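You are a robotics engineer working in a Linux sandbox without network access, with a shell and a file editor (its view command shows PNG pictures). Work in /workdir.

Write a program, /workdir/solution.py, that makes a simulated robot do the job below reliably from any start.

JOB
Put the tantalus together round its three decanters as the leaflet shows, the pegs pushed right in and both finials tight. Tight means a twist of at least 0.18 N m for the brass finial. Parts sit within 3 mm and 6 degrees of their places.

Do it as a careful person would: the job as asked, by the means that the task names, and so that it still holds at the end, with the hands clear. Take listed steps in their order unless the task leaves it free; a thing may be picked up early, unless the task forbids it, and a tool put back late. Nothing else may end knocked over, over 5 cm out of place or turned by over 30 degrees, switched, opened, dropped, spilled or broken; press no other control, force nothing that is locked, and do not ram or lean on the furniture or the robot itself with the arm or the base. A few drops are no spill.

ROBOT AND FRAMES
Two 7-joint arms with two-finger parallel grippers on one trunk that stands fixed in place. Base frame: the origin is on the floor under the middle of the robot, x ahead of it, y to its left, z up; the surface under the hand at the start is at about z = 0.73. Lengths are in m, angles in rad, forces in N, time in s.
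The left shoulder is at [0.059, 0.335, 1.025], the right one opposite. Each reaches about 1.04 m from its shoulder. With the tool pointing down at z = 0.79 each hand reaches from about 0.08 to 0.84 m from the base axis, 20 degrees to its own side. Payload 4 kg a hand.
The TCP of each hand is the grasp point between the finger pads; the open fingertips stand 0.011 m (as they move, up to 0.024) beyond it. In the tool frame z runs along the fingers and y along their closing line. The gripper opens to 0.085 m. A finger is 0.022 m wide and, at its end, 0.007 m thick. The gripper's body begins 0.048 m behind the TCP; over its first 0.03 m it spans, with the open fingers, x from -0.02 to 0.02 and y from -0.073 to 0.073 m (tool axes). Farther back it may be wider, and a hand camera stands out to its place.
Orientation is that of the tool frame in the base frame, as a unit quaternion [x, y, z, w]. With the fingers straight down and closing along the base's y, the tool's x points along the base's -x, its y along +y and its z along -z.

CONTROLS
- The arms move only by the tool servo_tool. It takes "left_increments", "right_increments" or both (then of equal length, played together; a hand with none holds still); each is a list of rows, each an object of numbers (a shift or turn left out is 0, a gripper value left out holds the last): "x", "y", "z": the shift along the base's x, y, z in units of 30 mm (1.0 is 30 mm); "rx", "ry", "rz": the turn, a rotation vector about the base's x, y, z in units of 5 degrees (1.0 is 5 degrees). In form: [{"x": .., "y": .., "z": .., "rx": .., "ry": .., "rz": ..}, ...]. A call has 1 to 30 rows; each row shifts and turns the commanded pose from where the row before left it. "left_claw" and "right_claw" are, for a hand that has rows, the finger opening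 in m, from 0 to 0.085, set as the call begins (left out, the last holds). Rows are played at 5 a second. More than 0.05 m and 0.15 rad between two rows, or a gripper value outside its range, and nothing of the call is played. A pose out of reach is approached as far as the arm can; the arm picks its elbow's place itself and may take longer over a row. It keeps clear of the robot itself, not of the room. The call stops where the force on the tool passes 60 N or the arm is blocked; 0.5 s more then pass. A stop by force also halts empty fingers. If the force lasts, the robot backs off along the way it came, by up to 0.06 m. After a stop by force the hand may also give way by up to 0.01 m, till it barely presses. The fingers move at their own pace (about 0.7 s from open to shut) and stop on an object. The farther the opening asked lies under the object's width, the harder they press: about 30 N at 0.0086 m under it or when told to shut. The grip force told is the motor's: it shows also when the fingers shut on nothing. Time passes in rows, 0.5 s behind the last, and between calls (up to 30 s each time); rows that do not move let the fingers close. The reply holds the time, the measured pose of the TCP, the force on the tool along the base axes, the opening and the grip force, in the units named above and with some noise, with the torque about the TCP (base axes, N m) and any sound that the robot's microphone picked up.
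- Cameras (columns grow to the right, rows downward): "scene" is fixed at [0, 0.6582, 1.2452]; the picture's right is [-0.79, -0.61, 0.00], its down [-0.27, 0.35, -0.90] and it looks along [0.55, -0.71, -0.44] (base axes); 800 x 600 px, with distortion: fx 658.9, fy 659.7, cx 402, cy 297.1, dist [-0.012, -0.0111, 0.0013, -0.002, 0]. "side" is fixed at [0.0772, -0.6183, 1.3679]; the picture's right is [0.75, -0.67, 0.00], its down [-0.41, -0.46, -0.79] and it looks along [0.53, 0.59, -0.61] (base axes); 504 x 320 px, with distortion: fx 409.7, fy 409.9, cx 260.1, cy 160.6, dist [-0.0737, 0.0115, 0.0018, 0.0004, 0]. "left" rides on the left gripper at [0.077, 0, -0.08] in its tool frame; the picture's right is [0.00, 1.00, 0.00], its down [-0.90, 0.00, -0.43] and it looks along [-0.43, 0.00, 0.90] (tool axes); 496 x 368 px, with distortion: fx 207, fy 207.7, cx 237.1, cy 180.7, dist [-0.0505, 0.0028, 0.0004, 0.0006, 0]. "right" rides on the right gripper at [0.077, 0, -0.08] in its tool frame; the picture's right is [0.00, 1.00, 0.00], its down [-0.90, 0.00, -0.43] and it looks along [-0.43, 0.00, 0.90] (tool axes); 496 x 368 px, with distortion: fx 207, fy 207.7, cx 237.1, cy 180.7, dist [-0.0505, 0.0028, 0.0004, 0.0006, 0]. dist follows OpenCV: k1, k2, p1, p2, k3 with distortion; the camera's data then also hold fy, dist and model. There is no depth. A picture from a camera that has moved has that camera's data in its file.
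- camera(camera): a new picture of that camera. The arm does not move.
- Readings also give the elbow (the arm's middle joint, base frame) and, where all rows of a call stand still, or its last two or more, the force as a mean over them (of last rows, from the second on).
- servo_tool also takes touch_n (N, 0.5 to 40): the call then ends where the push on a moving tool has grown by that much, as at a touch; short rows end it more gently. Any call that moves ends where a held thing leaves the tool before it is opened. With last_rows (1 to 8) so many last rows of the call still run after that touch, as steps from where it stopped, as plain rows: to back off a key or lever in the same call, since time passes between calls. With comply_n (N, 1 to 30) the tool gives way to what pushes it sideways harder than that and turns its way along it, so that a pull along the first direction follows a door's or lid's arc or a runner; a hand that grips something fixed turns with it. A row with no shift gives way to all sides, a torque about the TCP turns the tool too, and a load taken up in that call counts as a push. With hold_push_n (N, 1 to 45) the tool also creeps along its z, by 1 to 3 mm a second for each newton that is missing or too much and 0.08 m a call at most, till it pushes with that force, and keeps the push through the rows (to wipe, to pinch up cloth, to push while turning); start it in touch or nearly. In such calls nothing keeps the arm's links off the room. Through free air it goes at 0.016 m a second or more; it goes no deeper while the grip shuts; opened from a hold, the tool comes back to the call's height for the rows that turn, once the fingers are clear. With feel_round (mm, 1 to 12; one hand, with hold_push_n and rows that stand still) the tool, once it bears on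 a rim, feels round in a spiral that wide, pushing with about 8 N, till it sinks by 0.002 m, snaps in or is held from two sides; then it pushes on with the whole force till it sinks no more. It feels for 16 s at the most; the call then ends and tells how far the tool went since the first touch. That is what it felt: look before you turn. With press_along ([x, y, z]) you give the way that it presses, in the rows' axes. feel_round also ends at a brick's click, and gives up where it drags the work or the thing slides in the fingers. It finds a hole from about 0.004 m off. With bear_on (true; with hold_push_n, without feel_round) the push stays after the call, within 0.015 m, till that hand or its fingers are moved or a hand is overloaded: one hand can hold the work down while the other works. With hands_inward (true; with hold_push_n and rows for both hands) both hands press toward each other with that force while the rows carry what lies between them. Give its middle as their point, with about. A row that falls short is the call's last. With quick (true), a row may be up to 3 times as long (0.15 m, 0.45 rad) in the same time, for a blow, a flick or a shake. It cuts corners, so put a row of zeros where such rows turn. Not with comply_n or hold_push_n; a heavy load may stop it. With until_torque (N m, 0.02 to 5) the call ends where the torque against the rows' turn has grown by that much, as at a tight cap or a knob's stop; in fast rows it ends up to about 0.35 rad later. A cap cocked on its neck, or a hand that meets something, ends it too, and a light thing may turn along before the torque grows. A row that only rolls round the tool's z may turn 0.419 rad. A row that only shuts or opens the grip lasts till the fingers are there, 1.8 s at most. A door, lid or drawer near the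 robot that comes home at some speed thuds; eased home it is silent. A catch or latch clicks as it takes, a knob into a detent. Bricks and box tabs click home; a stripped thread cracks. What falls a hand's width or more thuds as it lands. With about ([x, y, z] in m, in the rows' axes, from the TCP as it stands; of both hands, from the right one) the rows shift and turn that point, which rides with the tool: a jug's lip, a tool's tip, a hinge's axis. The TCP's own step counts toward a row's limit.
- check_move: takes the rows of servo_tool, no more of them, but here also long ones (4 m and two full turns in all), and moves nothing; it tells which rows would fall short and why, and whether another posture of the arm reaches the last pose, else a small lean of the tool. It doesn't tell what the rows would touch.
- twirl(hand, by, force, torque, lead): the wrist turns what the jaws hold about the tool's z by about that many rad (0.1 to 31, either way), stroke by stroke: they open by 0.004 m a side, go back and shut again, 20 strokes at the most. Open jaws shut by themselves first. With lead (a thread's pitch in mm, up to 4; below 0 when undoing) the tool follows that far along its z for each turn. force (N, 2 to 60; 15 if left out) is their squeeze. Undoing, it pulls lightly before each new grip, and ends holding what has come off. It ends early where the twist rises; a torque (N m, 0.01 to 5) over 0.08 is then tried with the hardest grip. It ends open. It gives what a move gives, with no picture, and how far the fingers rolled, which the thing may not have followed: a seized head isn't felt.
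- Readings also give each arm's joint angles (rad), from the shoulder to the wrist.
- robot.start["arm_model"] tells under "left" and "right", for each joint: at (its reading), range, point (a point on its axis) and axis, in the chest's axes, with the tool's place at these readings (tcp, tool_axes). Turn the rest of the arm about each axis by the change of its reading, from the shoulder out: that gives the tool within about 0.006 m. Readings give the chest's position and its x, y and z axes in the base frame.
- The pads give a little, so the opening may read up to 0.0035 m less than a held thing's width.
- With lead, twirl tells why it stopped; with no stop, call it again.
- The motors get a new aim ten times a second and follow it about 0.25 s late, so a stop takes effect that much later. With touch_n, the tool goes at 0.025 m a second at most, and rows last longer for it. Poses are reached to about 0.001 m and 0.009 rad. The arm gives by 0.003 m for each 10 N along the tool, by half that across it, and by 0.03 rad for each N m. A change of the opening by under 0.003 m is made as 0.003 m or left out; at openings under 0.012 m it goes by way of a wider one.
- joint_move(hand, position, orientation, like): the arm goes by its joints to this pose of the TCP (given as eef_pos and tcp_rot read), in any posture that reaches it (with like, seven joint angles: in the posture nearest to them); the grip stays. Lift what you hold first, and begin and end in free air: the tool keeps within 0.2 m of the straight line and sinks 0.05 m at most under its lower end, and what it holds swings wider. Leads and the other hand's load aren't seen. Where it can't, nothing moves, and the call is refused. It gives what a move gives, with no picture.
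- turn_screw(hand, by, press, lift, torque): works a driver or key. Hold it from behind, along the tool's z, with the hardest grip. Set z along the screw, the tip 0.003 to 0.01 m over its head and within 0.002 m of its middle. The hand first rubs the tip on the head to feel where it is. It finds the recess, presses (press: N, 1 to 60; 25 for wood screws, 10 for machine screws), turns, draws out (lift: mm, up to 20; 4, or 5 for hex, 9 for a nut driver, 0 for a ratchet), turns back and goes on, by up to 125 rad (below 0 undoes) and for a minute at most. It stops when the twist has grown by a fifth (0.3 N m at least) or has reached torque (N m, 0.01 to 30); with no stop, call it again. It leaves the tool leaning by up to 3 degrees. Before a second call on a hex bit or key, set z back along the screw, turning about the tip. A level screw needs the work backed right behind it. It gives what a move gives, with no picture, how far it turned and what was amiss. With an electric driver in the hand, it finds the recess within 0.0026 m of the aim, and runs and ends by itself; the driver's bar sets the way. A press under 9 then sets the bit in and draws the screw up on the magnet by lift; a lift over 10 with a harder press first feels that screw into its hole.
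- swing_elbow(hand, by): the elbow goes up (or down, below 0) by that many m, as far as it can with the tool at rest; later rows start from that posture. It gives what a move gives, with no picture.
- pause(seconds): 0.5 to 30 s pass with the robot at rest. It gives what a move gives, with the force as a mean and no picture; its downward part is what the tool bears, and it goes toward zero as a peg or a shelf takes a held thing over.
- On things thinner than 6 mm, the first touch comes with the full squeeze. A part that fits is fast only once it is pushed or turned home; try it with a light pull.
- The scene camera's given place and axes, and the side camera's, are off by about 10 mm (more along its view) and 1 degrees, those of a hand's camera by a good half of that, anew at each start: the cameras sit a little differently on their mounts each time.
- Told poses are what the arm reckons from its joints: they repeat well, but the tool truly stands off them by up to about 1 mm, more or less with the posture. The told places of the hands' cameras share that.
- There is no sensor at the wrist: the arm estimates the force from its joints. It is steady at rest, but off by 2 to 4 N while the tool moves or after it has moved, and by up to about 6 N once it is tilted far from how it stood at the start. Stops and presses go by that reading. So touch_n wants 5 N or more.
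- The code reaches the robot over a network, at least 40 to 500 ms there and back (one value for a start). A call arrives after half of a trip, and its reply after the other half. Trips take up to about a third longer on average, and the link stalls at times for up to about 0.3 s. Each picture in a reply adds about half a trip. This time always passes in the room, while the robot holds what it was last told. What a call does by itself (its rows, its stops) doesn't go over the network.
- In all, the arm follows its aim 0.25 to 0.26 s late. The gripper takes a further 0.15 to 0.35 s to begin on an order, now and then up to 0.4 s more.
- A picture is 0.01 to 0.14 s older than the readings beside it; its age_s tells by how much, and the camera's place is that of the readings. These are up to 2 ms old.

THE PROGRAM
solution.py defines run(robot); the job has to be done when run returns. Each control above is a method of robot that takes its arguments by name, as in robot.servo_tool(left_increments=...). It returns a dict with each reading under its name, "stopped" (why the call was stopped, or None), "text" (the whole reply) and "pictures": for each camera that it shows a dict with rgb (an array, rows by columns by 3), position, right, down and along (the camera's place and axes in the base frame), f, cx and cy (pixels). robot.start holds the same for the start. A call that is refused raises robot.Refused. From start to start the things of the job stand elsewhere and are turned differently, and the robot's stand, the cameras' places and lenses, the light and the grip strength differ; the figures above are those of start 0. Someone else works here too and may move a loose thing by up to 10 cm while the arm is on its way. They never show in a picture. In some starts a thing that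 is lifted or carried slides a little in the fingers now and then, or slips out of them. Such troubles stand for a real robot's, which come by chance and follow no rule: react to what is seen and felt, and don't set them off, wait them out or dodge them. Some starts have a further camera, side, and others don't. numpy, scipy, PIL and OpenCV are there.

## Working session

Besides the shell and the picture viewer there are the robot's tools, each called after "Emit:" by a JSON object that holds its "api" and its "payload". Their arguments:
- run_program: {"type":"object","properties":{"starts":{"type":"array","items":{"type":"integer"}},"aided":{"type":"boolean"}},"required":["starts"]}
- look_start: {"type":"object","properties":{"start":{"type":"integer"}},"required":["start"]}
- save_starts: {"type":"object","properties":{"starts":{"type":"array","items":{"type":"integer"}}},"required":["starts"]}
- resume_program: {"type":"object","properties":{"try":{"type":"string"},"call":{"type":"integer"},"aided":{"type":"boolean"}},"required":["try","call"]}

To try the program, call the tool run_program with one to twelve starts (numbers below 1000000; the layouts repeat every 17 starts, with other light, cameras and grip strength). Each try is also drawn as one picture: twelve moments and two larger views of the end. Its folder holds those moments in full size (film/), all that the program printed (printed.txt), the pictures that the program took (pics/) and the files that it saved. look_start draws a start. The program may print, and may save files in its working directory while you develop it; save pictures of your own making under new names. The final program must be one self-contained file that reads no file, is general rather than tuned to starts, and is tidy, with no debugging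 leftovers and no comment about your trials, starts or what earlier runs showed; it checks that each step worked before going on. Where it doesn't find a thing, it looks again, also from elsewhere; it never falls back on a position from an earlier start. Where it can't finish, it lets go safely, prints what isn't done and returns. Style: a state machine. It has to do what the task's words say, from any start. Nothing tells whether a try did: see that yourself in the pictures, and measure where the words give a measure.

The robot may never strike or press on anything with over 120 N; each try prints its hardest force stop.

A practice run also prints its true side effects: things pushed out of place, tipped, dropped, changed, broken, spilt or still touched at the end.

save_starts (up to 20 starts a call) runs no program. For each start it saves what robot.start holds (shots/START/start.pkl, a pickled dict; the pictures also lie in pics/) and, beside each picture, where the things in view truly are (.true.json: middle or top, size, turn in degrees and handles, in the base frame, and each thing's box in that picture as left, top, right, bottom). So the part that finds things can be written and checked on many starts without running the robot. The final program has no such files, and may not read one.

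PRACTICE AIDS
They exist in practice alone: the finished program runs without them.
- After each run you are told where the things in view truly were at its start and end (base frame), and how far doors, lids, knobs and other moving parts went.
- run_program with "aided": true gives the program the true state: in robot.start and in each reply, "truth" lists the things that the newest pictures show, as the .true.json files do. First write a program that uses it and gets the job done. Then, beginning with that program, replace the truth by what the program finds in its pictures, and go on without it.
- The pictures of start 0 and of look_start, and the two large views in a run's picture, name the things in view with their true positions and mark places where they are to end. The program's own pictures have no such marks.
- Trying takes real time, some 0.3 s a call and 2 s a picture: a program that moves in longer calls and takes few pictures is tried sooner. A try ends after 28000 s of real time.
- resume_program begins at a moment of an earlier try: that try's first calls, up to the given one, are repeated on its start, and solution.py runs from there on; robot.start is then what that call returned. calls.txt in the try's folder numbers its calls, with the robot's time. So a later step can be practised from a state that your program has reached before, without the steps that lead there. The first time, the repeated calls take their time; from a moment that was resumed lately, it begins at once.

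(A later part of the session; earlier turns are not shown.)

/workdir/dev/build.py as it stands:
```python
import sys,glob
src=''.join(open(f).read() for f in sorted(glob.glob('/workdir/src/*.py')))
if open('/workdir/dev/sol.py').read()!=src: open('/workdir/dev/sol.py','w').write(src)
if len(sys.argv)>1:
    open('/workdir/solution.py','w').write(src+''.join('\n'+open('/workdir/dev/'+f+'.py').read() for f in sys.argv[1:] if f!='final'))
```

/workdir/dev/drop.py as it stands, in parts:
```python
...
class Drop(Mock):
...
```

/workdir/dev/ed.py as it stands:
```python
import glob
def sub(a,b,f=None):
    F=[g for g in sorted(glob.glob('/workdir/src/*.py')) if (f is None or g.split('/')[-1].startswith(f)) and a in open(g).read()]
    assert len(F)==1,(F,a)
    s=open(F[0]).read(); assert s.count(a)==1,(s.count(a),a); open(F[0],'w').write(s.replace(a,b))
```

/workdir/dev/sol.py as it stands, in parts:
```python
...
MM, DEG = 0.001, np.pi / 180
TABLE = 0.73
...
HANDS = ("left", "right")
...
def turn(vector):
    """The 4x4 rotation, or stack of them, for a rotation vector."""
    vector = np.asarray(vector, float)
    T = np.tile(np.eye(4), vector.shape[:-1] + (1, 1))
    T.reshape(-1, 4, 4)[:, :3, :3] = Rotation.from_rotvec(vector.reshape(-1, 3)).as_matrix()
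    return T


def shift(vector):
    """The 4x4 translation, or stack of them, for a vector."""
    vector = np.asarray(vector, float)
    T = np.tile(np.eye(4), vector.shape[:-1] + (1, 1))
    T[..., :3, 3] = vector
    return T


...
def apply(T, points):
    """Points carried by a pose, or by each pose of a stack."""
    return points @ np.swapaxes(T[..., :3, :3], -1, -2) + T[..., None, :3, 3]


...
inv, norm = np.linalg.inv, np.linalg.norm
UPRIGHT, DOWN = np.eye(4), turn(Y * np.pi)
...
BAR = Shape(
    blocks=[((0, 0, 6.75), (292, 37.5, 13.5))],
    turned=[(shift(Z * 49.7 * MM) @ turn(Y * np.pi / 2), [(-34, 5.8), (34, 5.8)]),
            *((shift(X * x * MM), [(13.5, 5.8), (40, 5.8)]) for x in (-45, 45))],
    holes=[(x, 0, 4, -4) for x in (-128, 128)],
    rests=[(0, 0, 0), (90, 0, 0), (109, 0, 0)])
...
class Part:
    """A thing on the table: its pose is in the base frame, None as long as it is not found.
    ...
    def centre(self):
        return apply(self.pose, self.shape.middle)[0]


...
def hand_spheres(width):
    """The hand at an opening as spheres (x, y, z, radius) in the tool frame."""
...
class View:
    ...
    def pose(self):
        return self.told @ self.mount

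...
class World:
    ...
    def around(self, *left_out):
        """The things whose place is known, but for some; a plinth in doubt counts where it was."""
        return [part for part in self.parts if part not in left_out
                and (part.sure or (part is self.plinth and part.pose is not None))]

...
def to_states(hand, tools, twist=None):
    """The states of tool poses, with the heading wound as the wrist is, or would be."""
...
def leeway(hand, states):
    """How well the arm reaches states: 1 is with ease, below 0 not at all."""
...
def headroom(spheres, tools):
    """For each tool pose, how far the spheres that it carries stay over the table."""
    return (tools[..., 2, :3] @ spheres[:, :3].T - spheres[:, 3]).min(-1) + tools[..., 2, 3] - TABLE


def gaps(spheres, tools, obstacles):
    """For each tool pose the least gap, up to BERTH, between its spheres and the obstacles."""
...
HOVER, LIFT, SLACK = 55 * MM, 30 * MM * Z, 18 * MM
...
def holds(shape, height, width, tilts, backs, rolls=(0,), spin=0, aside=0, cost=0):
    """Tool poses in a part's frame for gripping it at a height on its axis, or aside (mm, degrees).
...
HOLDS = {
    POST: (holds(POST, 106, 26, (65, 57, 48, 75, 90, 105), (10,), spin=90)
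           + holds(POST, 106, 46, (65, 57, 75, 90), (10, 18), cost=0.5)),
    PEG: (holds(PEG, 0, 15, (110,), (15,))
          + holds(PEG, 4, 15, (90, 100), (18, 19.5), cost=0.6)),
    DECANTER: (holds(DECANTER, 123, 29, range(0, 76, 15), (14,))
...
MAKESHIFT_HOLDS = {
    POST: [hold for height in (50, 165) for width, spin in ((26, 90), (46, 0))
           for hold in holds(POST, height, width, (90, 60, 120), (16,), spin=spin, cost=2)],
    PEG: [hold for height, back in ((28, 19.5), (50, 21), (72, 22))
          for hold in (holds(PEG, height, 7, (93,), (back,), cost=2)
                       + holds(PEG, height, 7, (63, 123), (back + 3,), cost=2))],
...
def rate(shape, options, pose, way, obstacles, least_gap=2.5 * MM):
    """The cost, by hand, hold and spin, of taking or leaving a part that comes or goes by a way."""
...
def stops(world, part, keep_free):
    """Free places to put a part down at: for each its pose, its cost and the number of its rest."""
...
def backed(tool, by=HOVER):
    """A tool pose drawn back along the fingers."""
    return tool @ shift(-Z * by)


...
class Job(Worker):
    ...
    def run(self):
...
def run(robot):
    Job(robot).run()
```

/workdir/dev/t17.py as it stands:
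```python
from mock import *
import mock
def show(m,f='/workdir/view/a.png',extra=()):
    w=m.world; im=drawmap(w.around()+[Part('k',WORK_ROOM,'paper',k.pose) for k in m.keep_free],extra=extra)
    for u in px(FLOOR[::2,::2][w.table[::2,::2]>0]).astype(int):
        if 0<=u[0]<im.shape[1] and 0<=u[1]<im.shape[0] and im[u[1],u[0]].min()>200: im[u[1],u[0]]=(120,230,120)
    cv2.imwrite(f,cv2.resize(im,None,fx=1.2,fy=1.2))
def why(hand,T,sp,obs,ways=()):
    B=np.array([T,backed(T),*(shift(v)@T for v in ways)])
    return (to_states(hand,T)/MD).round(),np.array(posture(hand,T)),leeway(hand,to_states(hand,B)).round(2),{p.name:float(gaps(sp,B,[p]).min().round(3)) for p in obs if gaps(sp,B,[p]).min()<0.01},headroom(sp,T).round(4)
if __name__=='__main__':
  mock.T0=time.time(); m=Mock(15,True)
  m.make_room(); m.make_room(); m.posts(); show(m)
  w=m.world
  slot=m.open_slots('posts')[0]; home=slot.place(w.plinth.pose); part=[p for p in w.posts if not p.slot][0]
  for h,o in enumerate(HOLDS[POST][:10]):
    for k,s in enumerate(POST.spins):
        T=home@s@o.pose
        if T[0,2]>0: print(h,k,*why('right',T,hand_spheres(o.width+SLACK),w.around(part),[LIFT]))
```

Emit:
{"api": "run_program", "payload": {"starts": [42,43,48,49,50,51,52,53], "aided": true}}

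```text
start 42: the program ran to its end; ended at 2024 s after 1098 calls; force stops 0; side effects: none; picture: runs/027_start42/film.png
truly, at the start (base frame, m): tantalus plinth middle [0.633, -0.053, 0.747], turned -98.0 degrees; green decanter middle [0.848, 0.17, 0.797], turned 15.0 degrees; green stopper middle [0.426, -0.015, 0.751], turned -157.0 degrees; red decanter middle [0.548, 0.199, 0.797], turned 9.0 degrees; red stopper middle [0.527, 0.075, 0.756], turned -139.0 degrees; blue decanter middle [0.661, 0.205, 0.797], turned -168.0 degrees; blue stopper middle [0.402, 0.128, 0.756], turned -55.0 degrees; locking bar middle [0.745, -0.07, 0.759], turned -87.0 degrees; end post middle [0.665, -0.261, 0.753], turned 85.0 degrees; brass peg middle [0.485, -0.032, 0.746], turned 91.0 degrees; end post middle [0.599, -0.389, 0.753], turned 99.0 degrees; brass peg middle [0.485, -0.088, 0.746], turned 90.0 degrees; brass finial middle [0.466, -0.177, 0.743], turned 79.0 degrees; brass finial middle [0.49, -0.319, 0.743], turned -171.0 degrees; tantalus leaflet middle [0.923, -0.196, 0.863], turned -93.0 degrees
truly, at the end (base frame, m): tantalus plinth middle [0.592, -0.085, 0.747], turned -89.0 degrees; green decanter middle [0.591, -0.012, 0.817], turned 15.0 degrees; green stopper middle [0.591, -0.012, 0.893], turned -127.0 degrees; red decanter middle [0.593, -0.084, 0.817], turned 11.0 degrees; red stopper middle [0.593, -0.084, 0.893], turned -148.0 degrees; blue decanter middle [0.595, -0.157, 0.817], turned -167.0 degrees; blue stopper middle [0.595, -0.157, 0.893], turned -98.0 degrees; locking bar middle [0.593, -0.085, 0.952], turned -89.0 degrees; end post middle [0.59, 0.043, 0.842], turned 90.0 degrees; brass peg middle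 [0.57, 0.043, 0.749], turned 91.0 degrees; end post middle [0.595, -0.213, 0.842], turned 90.0 degrees; brass peg middle [0.575, -0.213, 0.749], turned 90.0 degrees; brass finial middle [0.595, -0.213, 0.95], turned 29.0 degrees; brass finial middle [0.59, 0.043, 0.95], turned 168.0 degrees; top end middle [0.603, 0.715, 0.752], turned -90.0 degrees
posts: the post is not where it was
The tantalus is together.
time 2024 calls 1098 cpu 88 mem 231

start 43: the program ran to its end; ended at 2270 s after 1093 calls; force stops 0; side effects: none; picture: runs/027_start43/film.png
truly, at the start (base frame, m): tantalus plinth middle [0.538, -0.01, 0.747], turned -90.0 degrees; green decanter middle [0.714, 0.243, 0.797], turned -171.0 degrees; green stopper middle [0.416, 0.09, 0.756], turned 40.0 degrees; red decanter middle [0.59, 0.303, 0.797], turned -100.0 degrees; red stopper middle [0.443, 0.173, 0.756], turned -148.0 degrees; blue decanter middle [0.561, 0.212, 0.797], turned 22.0 degrees; blue stopper middle [0.441, 0.263, 0.756], turned -29.0 degrees; locking bar middle [0.65, -0.002, 0.759], turned -89.0 degrees; end post middle [0.532, -0.21, 0.753], turned 90.0 degrees; brass peg middle [0.385, 0.018, 0.746], turned 90.0 degrees; end post middle [0.551, -0.306, 0.753], turned 76.0 degrees; brass peg middle [0.385, -0.038, 0.746], turned 90.0 degrees; brass finial middle [0.355, -0.118, 0.743], turned 67.0 degrees; brass finial middle [0.412, -0.327, 0.743], turned 119.0 degrees; tantalus leaflet middle [0.836, -0.049, 0.863], turned -81.0 degrees
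truly, at the end (base frame, m): tantalus plinth middle [0.561, 0.011, 0.747], turned -92.0 degrees; green decanter middle [0.564, 0.082, 0.817], turned -172.0 degrees; green stopper middle [0.564, 0.082, 0.893], turned 37.0 degrees; red decanter middle [0.562, 0.011, 0.817], turned -102.0 degrees; red stopper middle [0.563, 0.011, 0.893], turned -151.0 degrees; blue decanter middle [0.56, -0.061, 0.817], turned 20.0 degrees; blue stopper middle [0.56, -0.061, 0.893], turned -15.0 degrees; locking bar middle [0.562, 0.011, 0.952], turned -92.0 degrees; end post middle [0.566, 0.139, 0.842], turned 87.0 degrees; brass peg middle [0.546, 0.14, 0.749], turned 87.0 degrees; end post middle [0.556, -0.116, 0.842], turned 87.0 degrees; brass peg middle [0.537, -0.115, 0.749], turned 87.0 degrees; brass finial middle [0.566, 0.139, 0.95], turned 47.0 degrees; brass finial middle [0.556, -0.116, 0.95], turned 104.0 degrees; top end middle [0.503, 0.765, 0.752], turned -90.0 degrees
The tantalus is together.
time 2270 calls 1093 cpu 102 mem 222

start 48: the program ran to its end; ended at 2217 s after 1005 calls; force stops 0; side effects: none; picture: runs/027_start48/film.png
truly, at the start (base frame, m): tantalus plinth middle [0.568, 0.032, 0.747], turned -90.0 degrees; green decanter middle [0.656, 0.328, 0.797], turned 51.0 degrees; green stopper middle [0.422, 0.109, 0.756], turned 30.0 degrees; red decanter middle [0.474, 0.252, 0.797], turned -118.0 degrees; red stopper middle [0.44, 0.177, 0.756], turned -4.0 degrees; blue decanter middle [0.529, 0.354, 0.797], turned -37.0 degrees; blue stopper middle [0.554, 0.267, 0.756], turned -116.0 degrees; locking bar middle [0.663, 0.102, 0.759], turned 94.0 degrees; end post middle [0.529, -0.163, 0.753], turned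 95.0 degrees; brass peg middle [0.385, 0.068, 0.746], turned 90.0 degrees; end post middle [0.617, -0.245, 0.753], turned 100.0 degrees; brass peg middle [0.385, 0.012, 0.746], turned 90.0 degrees; brass finial middle [0.391, -0.08, 0.743], turned 101.0 degrees; brass finial middle [0.433, -0.243, 0.743], turned 109.0 degrees
truly, at the end (base frame, m): tantalus plinth middle [0.575, 0.057, 0.747], turned -87.0 degrees; green decanter middle [0.571, 0.127, 0.817], turned 84.0 degrees; green stopper middle [0.571, 0.127, 0.893], turned 33.0 degrees; red decanter middle [0.574, 0.058, 0.817], turned -116.0 degrees; red stopper middle [0.575, 0.058, 0.893], turned 14.0 degrees; blue decanter middle [0.579, -0.014, 0.817], turned -33.0 degrees; blue stopper middle [0.579, -0.014, 0.893], turned -112.0 degrees; locking bar middle [0.575, 0.057, 0.952], turned -87.0 degrees; end post middle [0.568, 0.185, 0.842], turned 92.0 degrees; brass peg middle [0.548, 0.184, 0.749], turned 92.0 degrees; end post middle [0.582, -0.071, 0.843], turned 92.0 degrees; brass peg middle [0.562, -0.072, 0.749], turned 92.0 degrees; brass finial middle [0.568, 0.185, 0.95], turned 87.0 degrees; brass finial middle [0.582, -0.071, 0.95], turned 108.0 degrees
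decanters: the blue decanter slipped out of the fingers
The tantalus is together.
time 2217 calls 1005 cpu 89 mem 231

start 49: the program ran to its end; ended at 1993 s after 1091 calls; force stops 0; side effects: none; picture: runs/027_start49/film.png
truly, at the start (base frame, m): tantalus plinth middle [0.597, -0.144, 0.747], turned -92.0 degrees; green decanter middle [0.782, 0.098, 0.797], turned -168.0 degrees; green stopper middle [0.613, 0.087, 0.756], turned 59.0 degrees; red decanter middle [0.493, 0.061, 0.797], turned 91.0 degrees; red stopper middle [0.469, 0.158, 0.756], turned 43.0 degrees; blue decanter middle [0.691, 0.122, 0.797], turned 114.0 degrees; blue stopper middle [0.572, 0.15, 0.756], turned 78.0 degrees; locking bar middle [0.713, -0.175, 0.759], turned -91.0 degrees; end post middle [0.578, -0.377, 0.753], turned 81.0 degrees; brass peg middle [0.435, -0.132, 0.746], turned 90.0 degrees; end post middle [0.677, -0.483, 0.753], turned 114.0 degrees; brass peg middle [0.435, -0.188, 0.746], turned 90.0 degrees; brass finial middle [0.413, -0.249, 0.743], turned 71.0 degrees; brass finial middle [0.485, -0.275, 0.743], turned 16.0 degrees; tantalus leaflet middle [0.882, -0.178, 0.863], turned -83.0 degrees
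truly, at the end (base frame, m): tantalus plinth middle [0.595, -0.147, 0.747], turned -100.0 degrees; green decanter middle [0.609, -0.077, 0.817], turned -98.0 degrees; green stopper middle [0.609, -0.077, 0.893], turned 70.0 degrees; red decanter middle [0.596, -0.147, 0.817], turned 92.0 degrees; red stopper middle [0.596, -0.147, 0.893], turned 45.0 degrees; blue decanter middle [0.583, -0.218, 0.817], turned 118.0 degrees; blue stopper middle [0.583, -0.218, 0.893], turned 83.0 degrees; locking bar middle [0.596, -0.148, 0.952], turned -100.0 degrees; end post middle [0.618, -0.021, 0.842], turned 79.0 degrees; brass peg middle [0.598, -0.017, 0.749], turned 79.0 degrees; end post middle [0.573, -0.273, 0.843], turned 79.0 degrees; brass peg middle [0.553, -0.269, 0.749], turned 79.0 degrees; brass finial middle [0.618, -0.021, 0.95], turned 57.0 degrees; brass finial middle [0.573, -0.273, 0.95], turned 8.0 degrees; top end middle [0.553, 0.615, 0.752], turned -90.0 degrees
finials: the finial slipped out of the fingers
The tantalus is together.
time 1993 calls 1091 cpu 81 mem 234

start 50: the program ran to its end; ended at 2018 s after 1031 calls; force stops 0; side effects: none; picture: runs/027_start50/film.png
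truly, at the start (base frame, m): tantalus plinth middle [0.615, -0.058, 0.747], turned -91.0 degrees; green decanter middle [0.854, 0.223, 0.797], turned -128.0 degrees; green stopper middle [0.788, 0.132, 0.756], turned -148.0 degrees; red decanter middle [0.556, 0.179, 0.797], turned 83.0 degrees; red stopper middle [0.759, 0.208, 0.756], turned -39.0 degrees; blue decanter middle [0.669, 0.166, 0.797], turned -124.0 degrees; blue stopper middle [0.448, 0.024, 0.756], turned -30.0 degrees; locking bar middle [0.772, -0.065, 0.759], turned -78.0 degrees; end post middle [0.561, -0.248, 0.753], turned 92.0 degrees; brass peg middle [0.485, -0.032, 0.746], turned 90.0 degrees; end post middle [0.733, -0.366, 0.753], turned 112.0 degrees; brass peg middle [0.485, -0.088, 0.746], turned 90.0 degrees; brass finial middle [0.441, -0.173, 0.743], turned 28.0 degrees; brass finial middle [0.431, -0.336, 0.743], turned 48.0 degrees
truly, at the end (base frame, m): tantalus plinth middle [0.59, -0.092, 0.747], turned -91.0 degrees; green decanter middle [0.591, -0.02, 0.817], turned -133.0 degrees; green stopper middle [0.591, -0.02, 0.893], turned 153.0 degrees; red decanter middle [0.589, -0.092, 0.817], turned 68.0 degrees; red stopper middle [0.589, -0.092, 0.893], turned -39.0 degrees; blue decanter middle [0.589, -0.164, 0.817], turned -125.0 degrees; blue stopper middle [0.59, -0.163, 0.893], turned -24.0 degrees; locking bar middle [0.59, -0.092, 0.952], turned 89.0 degrees; end post middle [0.592, 0.036, 0.842], turned 88.0 degrees; brass peg middle [0.572, 0.037, 0.749], turned 89.0 degrees; end post middle [0.588, -0.219, 0.843], turned 88.0 degrees; brass peg middle [0.568, -0.219, 0.749], turned 88.0 degrees; brass finial middle [0.592, 0.036, 0.95], turned 9.0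 degrees; brass finial middle [0.588, -0.219, 0.95], turned 55.0 degrees; top end middle [0.603, 0.715, 0.752], turned -90.0 degrees
bar: the bar slipped out of the fingers
finials: the finial slipped out of the fingers
The tantalus is together.
time 2018 calls 1031 cpu 85 mem 216

start 51: the program ran to its end; ended at 1917 s after 992 calls; force stops 0; side effects: none; picture: runs/027_start51/film.png
truly, at the start (base frame, m): tantalus plinth middle [0.528, -0.004, 0.747], turned -93.0 degrees; green decanter middle [0.776, 0.292, 0.797], turned 141.0 degrees; green stopper middle [0.478, 0.292, 0.756], turned -23.0 degrees; red decanter middle [0.447, 0.221, 0.797], turned 5.0 degrees; red stopper middle [0.435, 0.129, 0.756], turned 125.0 degrees; blue decanter middle [0.587, 0.227, 0.797], turned 90.0 degrees; blue stopper middle [0.38, 0.078, 0.756], turned 15.0 degrees; locking bar middle [0.679, -0.03, 0.759], turned -90.0 degrees; end post middle [0.481, -0.217, 0.753], turned 81.0 degrees; brass peg middle [0.385, 0.018, 0.746], turned 90.0 degrees; end post middle [0.597, -0.295, 0.753], turned 86.0 degrees; brass peg middle [0.385, -0.038, 0.746], turned 90.0 degrees; brass finial middle [0.336, -0.087, 0.743], turned -168.0 degrees; brass finial middle [0.397, -0.115, 0.743], turned -85.0 degrees
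truly, at the end (base frame, m): tantalus plinth middle [0.547, 0.005, 0.747], turned -97.0 degrees; green decanter middle [0.556, 0.076, 0.817], turned -121.0 degrees; green stopper middle [0.556, 0.076, 0.893], turned -31.0 degrees; red decanter middle [0.548, 0.005, 0.817], turned 0.0 degrees; red stopper middle [0.548, 0.005, 0.893], turned 119.0 degrees; blue decanter middle [0.538, -0.068, 0.817], turned 84.0 degrees; blue stopper middle [0.538, -0.067, 0.893], turned 9.0 degrees; locking bar middle [0.548, 0.005, 0.952], turned 83.0 degrees; end post middle [0.562, 0.132, 0.842], turned 83.0 degrees; brass peg middle [0.542, 0.134, 0.749], turned 83.0 degrees; end post middle [0.532, -0.122, 0.842], turned 82.0 degrees; brass peg middle [0.512, -0.12, 0.749], turned 82.0 degrees; brass finial middle [0.562, 0.132, 0.95], turned 179.0 degrees; brass finial middle [0.532, -0.122, 0.95], turned -154.0 degrees
The tantalus is together.
time 1917 calls 992 cpu 84 mem 223

start 52: the program ran to its end; ended at 2389 s after 1123 calls; force stops 0; side effects: none; picture: runs/027_start52/film.png
truly, at the start (base frame, m): tantalus plinth middle [0.691, -0.058, 0.747], turned -99.0 degrees; green decanter middle [0.796, 0.203, 0.797], turned 63.0 degrees; green stopper middle [0.463, -0.196, 0.756], turned -20.0 degrees; red decanter middle [0.578, 0.232, 0.797], turned 134.0 degrees; red stopper middle [0.566, 0.009, 0.756], turned -45.0 degrees; blue decanter middle [0.697, 0.248, 0.797], turned 11.0 degrees; blue stopper middle [0.484, 0.259, 0.756], turned -13.0 degrees; locking bar middle [0.81, -0.019, 0.759], turned 90.0 degrees; end post middle [0.678, -0.249, 0.753], turned 90.0 degrees; brass peg middle [0.535, -0.032, 0.746], turned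 90.0 degrees; end post middle [0.617, -0.358, 0.753], turned 113.0 degrees; brass peg middle [0.535, -0.088, 0.746], turned 90.0 degrees; brass finial middle [0.579, -0.148, 0.743], turned -124.0 degrees; brass finial middle [0.483, -0.31, 0.743], turned -9.0 degrees
truly, at the end (base frame, m): tantalus plinth middle [0.635, -0.082, 0.747], turned -87.0 degrees; green decanter middle [0.631, -0.01, 0.817], turned 65.0 degrees; green stopper middle [0.631, -0.01, 0.893], turned -18.0 degrees; red decanter middle [0.634, -0.081, 0.817], turned 109.0 degrees; red stopper middle [0.634, -0.081, 0.893], turned -39.0 degrees; blue decanter middle [0.638, -0.153, 0.817], turned 12.0 degrees; blue stopper middle [0.638, -0.153, 0.893], turned -13.0 degrees; locking bar middle [0.635, -0.082, 0.952], turned 93.0 degrees; end post middle [0.628, 0.046, 0.843], turned 92.0 degrees; brass peg middle [0.608, 0.045, 0.749], turned 93.0 degrees; end post middle [0.641, -0.209, 0.843], turned 92.0 degrees; brass peg middle [0.621, -0.21, 0.749], turned 92.0 degrees; brass finial middle [0.64, -0.209, 0.95], turned -136.0 degrees; brass finial middle [0.628, 0.046, 0.95], turned 122.0 degrees
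decanters: the left wrist has folded over on the way
The tantalus is together.
time 2389 calls 1123 cpu 93 mem 227

start 53: the program ran to its end; ended at 2151 s after 1165 calls; force stops 0; side effects: none; picture: runs/027_start53/film.png
truly, at the start (base frame, m): tantalus plinth middle [0.565, -0.16, 0.747], turned -89.0 degrees; green decanter middle [0.818, 0.119, 0.797], turned -86.0 degrees; green stopper middle [0.451, -0.256, 0.756], turned 5.0 degrees; red decanter middle [0.507, 0.079, 0.797], turned 80.0 degrees; red stopper middle [0.395, -0.078, 0.756], turned 0.0 degrees; blue decanter middle [0.659, 0.125, 0.797], turned -114.0 degrees; blue stopper middle [0.595, 0.051, 0.756], turned -176.0 degrees; locking bar middle [0.698, -0.117, 0.759], turned 77.0 degrees; end post middle [0.512, -0.355, 0.753], turned 89.0 degrees; brass peg middle [0.435, -0.132, 0.746], turned 90.0 degrees; end post middle [0.527, -0.461, 0.753], turned 110.0 degrees; brass peg middle [0.435, -0.188, 0.746], turned 90.0 degrees; brass finial middle [0.398, -0.266, 0.743], turned -107.0 degrees; brass finial middle [0.359, -0.398, 0.743], turned 140.0 degrees
truly, at the end (base frame, m): tantalus plinth middle [0.579, -0.167, 0.747], turned -106.0 degrees; green decanter middle [0.599, -0.097, 0.817], turned -72.0 degrees; green stopper middle [0.599, -0.097, 0.893], turned 6.0 degrees; red decanter middle [0.58, -0.166, 0.817], turned 80.0 degrees; red stopper middle [0.58, -0.166, 0.893], turned 1.0 degrees; blue decanter middle [0.56, -0.236, 0.817], turned -115.0 degrees; blue stopper middle [0.56, -0.236, 0.893], turned -175.0 degrees; locking bar middle [0.579, -0.167, 0.952], turned 74.0 degrees; end post middle [0.614, -0.044, 0.842], turned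 73.0 degrees; brass peg middle [0.594, -0.038, 0.749], turned 73.0 degrees; end post middle [0.544, -0.29, 0.842], turned 73.0 degrees; brass peg middle [0.525, -0.284, 0.749], turned 73.0 degrees; brass finial middle [0.614, -0.044, 0.95], turned -125.0 degrees; brass finial middle [0.544, -0.29, 0.95], turned 120.0 degrees; top end middle [0.553, 0.615, 0.752], turned -90.0 degrees
posts: the post is not where it was
The tantalus is together.
time 2151 calls 1165 cpu 91 mem 225
```

```bash
cd /workdir/dev; cat drop.py | cut -c1-240; cat t81.py | cut -c1-200
```

```text
from t17 import *
class Drop(Mock):
    def __init__(s,n,seed,verbose=False):
        super().__init__(n,verbose); s.rng=np.random.default_rng(seed); s.kind=[POST,PEG,DECANTER,STOPPER,BAR,FINIAL][seed%6]; s.skip=s.rng.integers(2); s.dropped=None
    def take(s,arm,part,leg):
        super().take(arm,part,leg)
        if part.shape is s.kind and not s.dropped:
            s.skip-=1
            if s.skip>=0 and s.kind is not BAR: return
            w=s.world
            for _ in range(500):
                k=s.rng.integers(len(part.shape.rests)); u=s.rng.uniform(0,1)**2
                xy=leg.take[:2,3]*(1-u)+leg.leave[:2,3]*u+s.rng.normal(0,0.05,2)
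                pose=shift([*xy,TABLE])@turn(Z*s.rng.uniform(0,7))@part.shape.rests[k]
                if w.over_table(apply(pose,part.shape.skin),-0.005).all() and gaps(part.shape.spheres(),pose,w.around(part))>1*MM and all(gaps(o.shape.spheres(),o.pose,[Part('',part.shape,pose=pose)])>MM for o in w.around(part)): break
            else: return
            s.slide(arm,shift(Z*0.12)@arm.pose)
            arm.load=None; part.pose=lying(part.shape,pose); s.dropped=part; s.info=f'{part.name} rest {k} at {(xy*1000).round()}'; s.legs.append('DROP')
            s.snap=[(p.pose,p.slot) for p in w.parts]
            raise Setback('dropped')
    def insert(s,arm,slot):
        super().insert(arm,slot)
        if s.dropped and s.dropped.slot and s.kind is not BAR: raise Done
    def feed(s,arm,stay,slot):
        super().feed(arm,stay,slot)
        if s.dropped and s.dropped.slot: raise Done
class Done(Exception): pass
if __name__=='__main__':
    import io,contextlib
    for seed in eval(sys.argv[1]):
        n=seed*7%17; mock.T0=T0=time.time(); m=Drop(n,seed); out=io.StringIO(); ok=False
        try:
            with contextlib.redirect_stdout(out): m.run()
            ok='together' in out.getvalue()
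        except Done: ok=True
        except Exception: print(traceback.format_exc(limit=-1)[-200:])
        after=m.legs[m.legs.index('DROP')+1:][:8] if 'DROP' in m.legs else ''
        print('ok  ' if ok else 'FAIL',seed,n,getattr(m,'info',''),f'cpu {time.time()-T0:.0f}',' '.join(after),sum(m.setbacks.values())-1,'' if ok else out.getvalue().split('\n')[1],flush=True)
from drop import *
from st import show
import io,contextlib
ims=[]
for seed in eval(sys.argv[1]):
    n=seed*7%17; mock.T0=time.time(); m=Drop(n,seed); sol.MOST_SETBACKS=1
    try: m.run()
    except Exception as e: print(repr(e))
    show(m,S=650); ims.append(cv2.imread('/workdir/view/a.png'))
cv2.imwrite('/workdir/view/a.png',np.hstack(ims))
```

```bash
cd /workdir/dev; cat > t85.py <<'EOF'
from drop import *
for seed in eval(sys.argv[1]):
    n=seed*7%17; mock.T0=time.time(); m=Drop(n,seed); sol.MOST_SETBACKS=1
    try: m.run()
    except Exception as e: print(repr(e))
    p=m.dropped; w=m.world; opts=HOLDS[p.shape]+MAKESHIFT_HOLDS[p.shape]
    print(seed,m.info,'centre',p.centre.round(3),'axis z',p.pose[:3,2].round(2),'x',p.pose[:3,0].round(2))
    for name,obs in [('none',[]),('all',w.around(p))]+[(o.name,[o]) for o in w.around(p) if norm(o.centre-p.centre)<0.3]:
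        r=rate(p.shape,opts,p.pose,LIFT,obs,0.5*MM)
        print('  ',name,sorted(set(np.nonzero(np.isfinite(r))[1].tolist())),len(HOLDS[p.shape]))
EOF
OMP_NUM_THREADS=1 python3 t85.py '[1008,1030]' | cut -c1-200; python3 t81.py '[1008,1030]' >/dev/null
```

```text
posts: dropped
posts: the hands don't get at the post
Not done: 2 of the posts, 2 of the pegs, 3 of the decanters, 3 of the stoppers, 1 of the bar, 2 of the finials
1008 post rest 0 at [807.  44.] centre [0.81 0.04 0.75] axis z [ 0.56 -0.83  0.  ] x [0.83 0.56 0.  ]
   none [30, 31, 42, 43] 28
   all [42, 43] 28
   plinth [42, 43] 28
   leaflet [30, 31, 42, 43] 28
   peg rest [30, 31, 42, 43] 28
   green decanter [42, 43] 28
   red decanter [30, 31, 42, 43] 28
   blue decanter [31, 42, 43] 28
   red stopper [30, 31, 42, 43] 28
   peg [30, 31, 42, 43] 28
   finial [30, 31, 42, 43] 28
make_room: dropped
make_room: the hands don't get at the bar
Not done: 2 of the posts, 2 of the pegs, 3 of the decanters, 3 of the stoppers, 1 of the bar, 2 of the finials
1030 bar rest 2 at [693. -98.] centre [ 0.69 -0.1   0.74] axis z [ 0.95  0.02 -0.33] x [-0.02  1.    0.  ]
   none [] 102
   all [] 102
   plinth [] 102
   leaflet [] 102
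   peg rest [] 102
   green decanter [] 102
   red decanter [] 102
   blue decanter [] 102
   green stopper [] 102
   red stopper [] 102
   blue stopper [] 102
   peg [] 102
   peg [] 102
```

View /workdir/view/a.png

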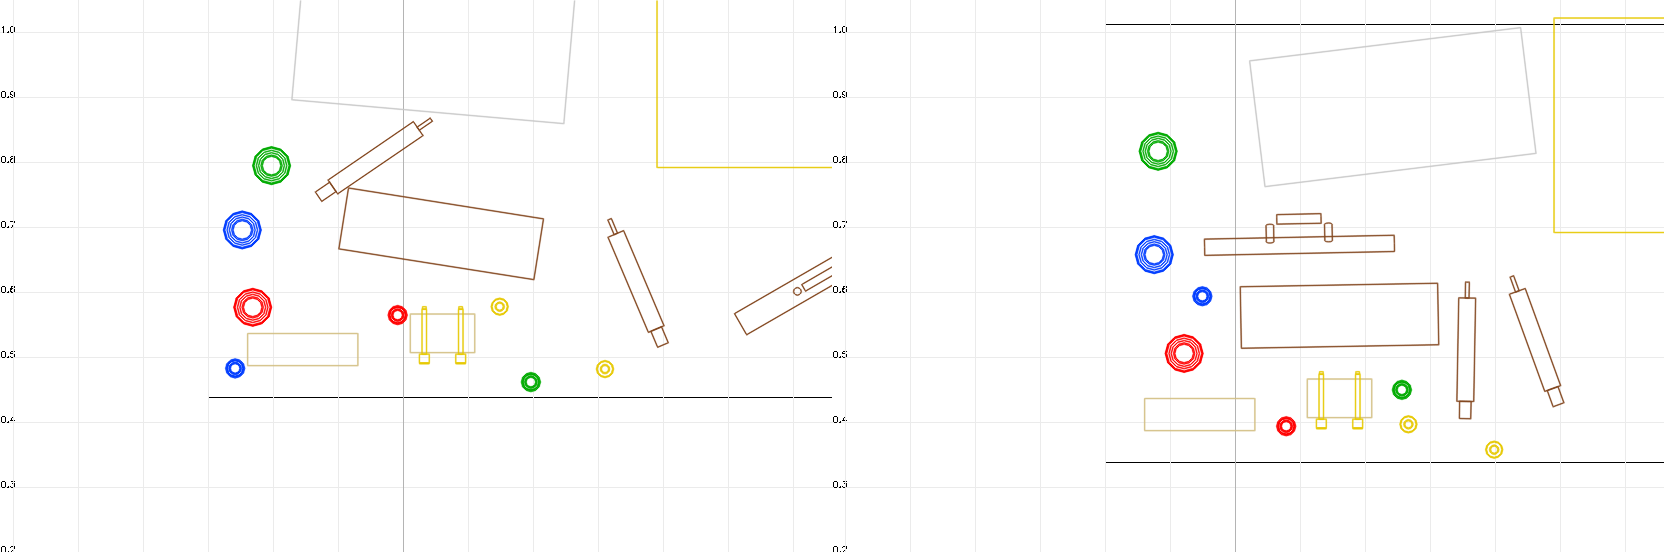

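```bash
cd /workdir/dev; cat > t86.py <<'EOF'
from drop import *
print({k:len(v) for k,v in zip('post peg dec sto bar fin'.split(),MAKESHIFT_HOLDS.values())})
for h in (26,28,30,31):
  for t in (70,90,100,110,120,130):
    for b in (16,19,21):
        H=holds(BAR,h,12,(t,),(b,),(0,),90,45,2)
        pose=shift([0.6,0,TABLE])@BAR.rests[2]
        if H: print(h,t,b,[round(float(headroom(hand_spheres(30*MM),pose@x.pose))/MM,1) for x in H][:2],end=' | ')
  print()
EOF
python3 t86.py
```

```text
{'post': 24, 'peg': 18, 'dec': 6, 'sto': 60, 'bar': 4, 'fin': 153}
26 70 21 [-369.3, 5.8] | 
28 70 19 [-367.9, 3.5] | 28 70 21 [-369.9, 5.1] | 28 90 16 [2.7, -347.2] | 28 90 19 [5.5, -350.1] | 28 90 21 [7.4, -352.0] | 
30 90 16 [2.0, -347.9] | 30 90 19 [4.8, -350.7] | 30 90 21 [6.7, -352.6] | 30 100 19 [-327.4, 6.0] | 30 100 21 [-329.1, 8.0] | 
31 100 21 [-329.5, 7.6] | 
```

```bash
cd /workdir/dev; cat > e1.py <<'EOF'
from ed import sub
sub('''    BAR: [hold for aside in (-45, 45) for hold in holds(BAR, 28, 12, (90, 110, 130), (16,), (0,), 90, aside, 2)],
''','''    BAR: ([hold for aside in (-45, 45) for hold in holds(BAR, 30, 12, (90, 100), (16, 19), (0,), 90, aside, 2)]
          + holds(BAR, 49.7, 12, (0,), (20.5,), (109,), cost=2)),
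''')
EOF
python3 e1.py; python3 build.py; OMP_NUM_THREADS=1 python3 t85.py '[1030]' | cut -c1-200 | head -6; OMP_NUM_THREADS=1 python3 drop.py '[1030]'
```

```text
make_room: dropped
make_room: the hands don't get at the bar
Not done: 2 of the posts, 2 of the pegs, 3 of the decanters, 3 of the stoppers, 1 of the bar, 2 of the finials
1030 bar rest 2 at [693. -98.] centre [ 0.69 -0.1   0.74] axis z [ 0.95  0.02 -0.33] x [-0.02  1.    0.  ]
   none [] 102
   all [] 102
FAIL 1030 2 bar rest 2 at [693. -98.] cpu 11  12 make_room: the hands don't get at the bar
```

```bash
cd /workdir/dev; cat > t86.py <<'EOF'
from drop import *
pose=shift([0.66,-0.1,TABLE])@turn(Z*np.pi/2)@BAR.rests[2]
print(pose[:3,2].round(2))
for r in (85,90,95,100,105,109,115):
    for b in (19,20.5,21.5):
        P=shift((0,0,49.7*MM))@turn(X*-r*DEG)@DOWN@shift(-Z*b*MM)
        print(r,b,round(float(gaps(hand_spheres(30*MM),P,[Part('',BAR,pose=UPRIGHT)]))/MM,1),round(float(headroom(hand_spheres(30*MM),pose@P))/MM,1),[round(float(leeway(h,to_states(h,pose@P))),2) for h in HANDS],end=' | ')
    print()
for r in (90,100,109):
  for a in (0,70,-70,110,-110):
    P=shift((a*MM,0,6.75*MM))@turn(X*-r*DEG)@DOWN@shift(-Z*14*MM)
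    print(r,a,round(float(gaps(hand_spheres(31.5*MM),P,[Part('',BAR,pose=UPRIGHT)]))/MM,1),round(float(headroom(hand_spheres(30*MM),pose@P))/MM,1),[round(float(leeway(h,to_states(h,pose@P))),2) for h in HANDS],end=' | ')
  print()
EOF
python3 t86.py
```

```text
[ 0.95 -0.   -0.33]
85 19 8.5 -6.7 [-2.38, -1.04] | 85 20.5 8.7 -5.4 [-2.39, -1.05] | 85 21.5 8.8 -4.5 [-2.4, -1.05] | 
90 19 7.4 -5.3 [-2.0, -0.62] | 90 20.5 8.4 -3.9 [-2.01, -0.63] | 90 21.5 8.9 -2.9 [-2.01, -0.63] | 
95 19 4.1 -3.8 [-1.61, -0.19] | 95 20.5 5.0 -2.3 [-1.62, -0.19] | 95 21.5 5.6 -1.3 [-1.62, -0.2] | 
100 19 1.0 -2.2 [-1.22, 0.25] | 100 20.5 1.7 -0.7 [-1.23, 0.25] | 100 21.5 2.2 0.3 [-1.23, 0.24] | 
105 19 -1.9 -0.6 [-0.83, 0.69] | 105 20.5 -1.6 0.9 [-0.83, 0.69] | 105 21.5 -1.2 1.9 [-0.84, 0.69] | 
109 19 -3.5 0.7 [-0.52, 1.0] | 109 20.5 -3.9 2.2 [-0.52, 1.0] | 109 21.5 -3.8 3.2 [-0.52, 1.0] | 
115 19 -6.1 -1.2 [-0.05, 1.0] | 115 20.5 -5.8 0.2 [-0.05, 1.0] | 115 21.5 -6.2 1.2 [-0.05, 1.0] | 
90 0 8.8 4.0 [-1.41, 0.05] | 90 70 8.2 4.0 [-0.82, -0.38] | 90 -70 8.2 4.0 [-2.07, 0.37] | 90 110 8.8 4.0 [-0.52, -0.67] | 90 -110 8.8 4.0 [-2.47, 0.51] | 
100 0 5.7 6.8 [-0.66, 0.89] | 100 70 5.7 6.8 [-0.04, 0.43] | 100 -70 5.7 6.8 [-1.35, 1.0] | 100 110 5.7 6.8 [0.28, 0.13] | 100 -110 5.7 6.8 [-1.78, 1.0] | 
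109 0 3.2 9.7 [0.02, 1.0] | 109 70 3.2 9.7 [0.68, 1.0] | 109 -70 3.2 9.7 [-0.71, 1.0] | 109 110 3.2 9.7 [1.0, 0.85] | 109 -110 3.2 9.7 [-1.16, 1.0] | 
```

```bash
cd /workdir/dev; cat > e1.py <<'EOF'
from ed import sub
sub('''    BAR: ([hold for aside in (-45, 45) for hold in holds(BAR, 30, 12, (90, 100), (16, 19), (0,), 90, aside, 2)]
          + holds(BAR, 49.7, 12, (0,), (20.5,), (109,), cost=2)),
''','''    BAR: [hold for side in (-1, 1)
          for hold in (holds(BAR, 30, 12, (90, 100), (16, 19), spin=90, aside=45 * side, cost=2)
                       + holds(BAR, 6.75, 13.5, (0, 25), (14,), (100,), aside=70 * side, cost=3))],
''')
EOF
python3 e1.py; python3 build.py; (OMP_NUM_THREADS=1 python3 drop.py '[1030]+list(range(1048,1070))' > /tmp/d1.txt & OMP_NUM_THREADS=1 python3 drop.py 'range(1070,1094)' > /tmp/d2.txt; wait; head -1 /tmp/d1.txt; cat /tmp/d1.txt /tmp/d2.txt | grep -c ^ok;  cat /tmp/d1.txt /tmp/d2.txt | grep -v ^ok | cut -c1-200)
```

```text
FAIL 1030 2 bar rest 2 at [693. -98.] cpu 12  12 make_room: the hands don't get at the bar
45
FAIL 1030 2 bar rest 2 at [693. -98.] cpu 12  12 make_room: the hands don't get at the bar
FAIL 1063 12 peg rest 0 at [358. 109.] cpu 18 pegL finR* 14 pegs: the hands don't get at the peg
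```

```bash
cd /workdir/dev; cat > t86.py <<'EOF'
from drop import *
pose=shift([0.667,-0.1,TABLE])@turn(Z*np.pi/2)@BAR.rests[2]
print(apply(pose,BAR.middle))
seed=1030
n=seed*7%17; mock.T0=time.time(); m=Drop(n,seed); sol.MOST_SETBACKS=1
m.run(); pose=m.dropped.pose; print(pose.round(3))
for h in MAKESHIFT_HOLDS[BAR]:
  for s in BAR.spins:
    T=pose@s@h.pose
    if T[2,2]<-0.5 and h.width>13*MM: print(T[:3,2].round(2),round(float(headroom(hand_spheres(h.width+SLACK),T))/MM,1),[round(float(leeway(k,to_states(k,t))),2) for k in HANDS for t in (T,backed(T),shift(LIFT)@T)])
EOF
python3 t86.py; python3 t81.py '[1063]' > /dev/null
```

```text
[[ 0.67 -0.1   0.74]]
make_room: dropped
make_room: the hands don't get at the bar
Not done: 2 of the posts, 2 of the pegs, 3 of the decanters, 3 of the stoppers, 1 of the bar, 2 of the finials
[[-0.02  0.33  0.94  0.67]
 [ 1.    0.01  0.02 -0.1 ]
 [ 0.    0.95 -0.33  0.75]
 [ 0.    0.    0.    1.  ]]
[-0.16 -0.   -0.99] 6.9 [-1.78, -1.97, -1.82, 0.67, 0.44, 0.63]
[-0.16 -0.   -0.99] 6.9 [-0.47, -0.68, -0.51, -0.06, -0.28, -0.1]
[-0.13 -0.43 -0.9 ] 4.4 [-0.41, -0.38, -0.43, 0.05, -0.27, 0.03]
[-0.15  0.42 -0.9 ] 4.4 [-1.67, -2.05, -1.69, 0.76, 0.67, 0.74]
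[-0.15  0.42 -0.9 ] 4.4 [-3.22, -3.62, -3.24, 1.0, 0.89, 1.0]
[-0.13 -0.43 -0.9 ] 4.4 [0.58, 0.54, 0.56, -1.06, -1.42, -1.08]
[-0.16 -0.   -0.99] 6.9 [-0.47, -0.68, -0.51, -0.06, -0.28, -0.1]
[-0.16 -0.   -0.99] 6.9 [-1.78, -1.97, -1.82, 0.67, 0.44, 0.63]
[-0.13 -0.43 -0.9 ] 4.4 [0.58, 0.54, 0.56, -1.06, -1.42, -1.08]
[-0.15  0.42 -0.9 ] 4.4 [-3.22, -3.62, -3.24, 1.0, 0.89, 1.0]
[-0.15  0.42 -0.9 ] 4.4 [-1.67, -2.05, -1.69, 0.76, 0.67, 0.74]
[-0.13 -0.43 -0.9 ] 4.4 [-0.41, -0.38, -0.43, 0.05, -0.27, 0.03]
```

View /workdir/view/a.png

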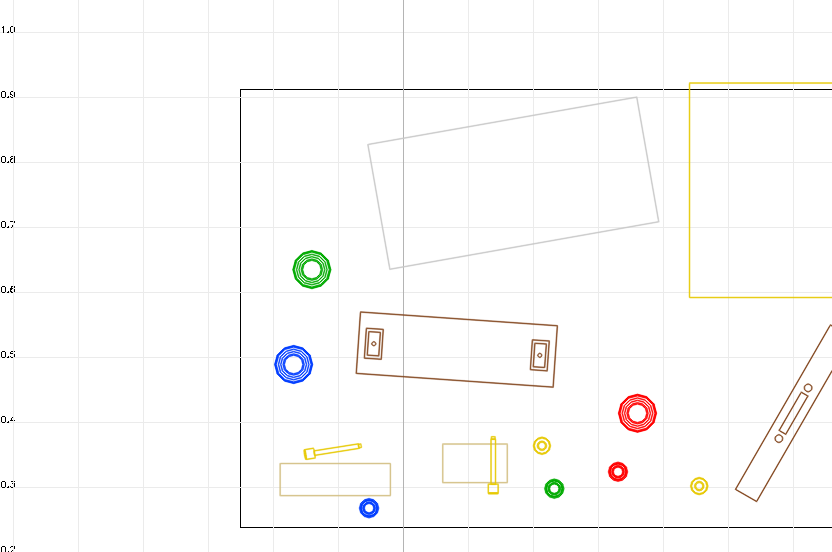

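```bash
cd /workdir/dev; OMP_NUM_THREADS=1 python3 t85.py '[1030]' | cut -c1-200 | sed -n 4,9p; grep -n "SLACK" ../src/*.py | cut -c1-170
```

```text
1030 bar rest 2 at [693. -98.] centre [ 0.69 -0.1   0.74] axis z [ 0.95  0.02 -0.33] x [-0.02  1.    0.  ]
   none [108, 111, 112, 113, 121, 122, 123, 124] 102
   all [108, 111, 112, 121, 122, 123, 124] 102
   plinth [108, 111, 112, 113, 121, 122, 123, 124] 102
   leaflet [108, 111, 112, 113, 121, 122, 123, 124] 102
   peg rest [108, 111, 112, 113, 121, 122, 123, 124] 102
../src/e_plans.py:5:HOVER, LIFT, SLACK = 55 * MM, 30 * MM * Z, 18 * MM
../src/e_plans.py:23:        if gaps(hand_spheres(width * MM + SLACK), pose, [Part("held", shape, pose=UPRIGHT)]) > 2 * MM:
../src/e_plans.py:68:                                           hand_spheres(width + SLACK), obstacles, least_gap)
../src/e_plans.py:208:SHUT, ROUND_A_PEG = hand_spheres(0), np.vstack([hand_spheres(0), hand_spheres(15 * MM + SLACK)])
../src/g_skills.py:186:        self.travel(arm, backed(leg.take), leg.width + SLACK)
../src/g_skills.py:205:            self.set_claw(arm, leg.width + SLACK)
../src/g_skills.py:221:        self.set_claw(arm, arm.width + 0.7 * SLACK)
../src/g_skills.py:238:        part, spheres, options = arm.load, hand_spheres(arm.width + SLACK), []
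../src/g_skills.py:258:        there = find_path(arm.hand, arm.state, hover, arm.spheres(leg.width + SLACK), self.obstacles(arm))
../src/g_skills.py:283:            if len(waiting) < 3 and self.clear_away(hand_spheres(leg.width + SLACK), tools, (*waiting, part)):
../src/h_job.py:107:        arm, tool = self.approach(plinth.pose @ WEB_GRIPS, WEB + SLACK, [plinth])
../src/h_job.py:351:        arm, tool = self.approach(shift(part.pose[:3, 3]) @ FINIAL.spins @ grip.pose, grip.width + SLACK, [part])
```

```bash
cd /workdir/dev; cat > t86.py <<'EOF'
from drop import *
seed=1030
n=seed*7%17; mock.T0=time.time(); m=Drop(n,seed); sol.MOST_SETBACKS=1
m.run(); p=m.dropped; w=m.world; p.sure=True
opts=HOLDS[BAR]+MAKESHIFT_HOLDS[BAR]
for pose,cost,k in stops(w,p,m.keep_free):
    r=rate(BAR,opts,shift(2*MM*Z)@pose,LIFT,w.around(p)); f=sorted(set(np.nonzero(np.isfinite(r))[1].tolist()))
    print(k,pose[:2,3].round(2),round(cost,1),len(f),f[-6:])
EOF
python3 t86.py | tail -30 | cut -c1-100
```

```text
make_room: dropped
make_room: the hands don't get at the bar
Not done: 2 of the posts, 2 of the pegs, 3 of the decanters, 3 of the stoppers, 1 of the bar, 2 of t
0 [ 0.52 -0.62] 1.7 46 [62, 65, 66, 68, 69, 70]
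```

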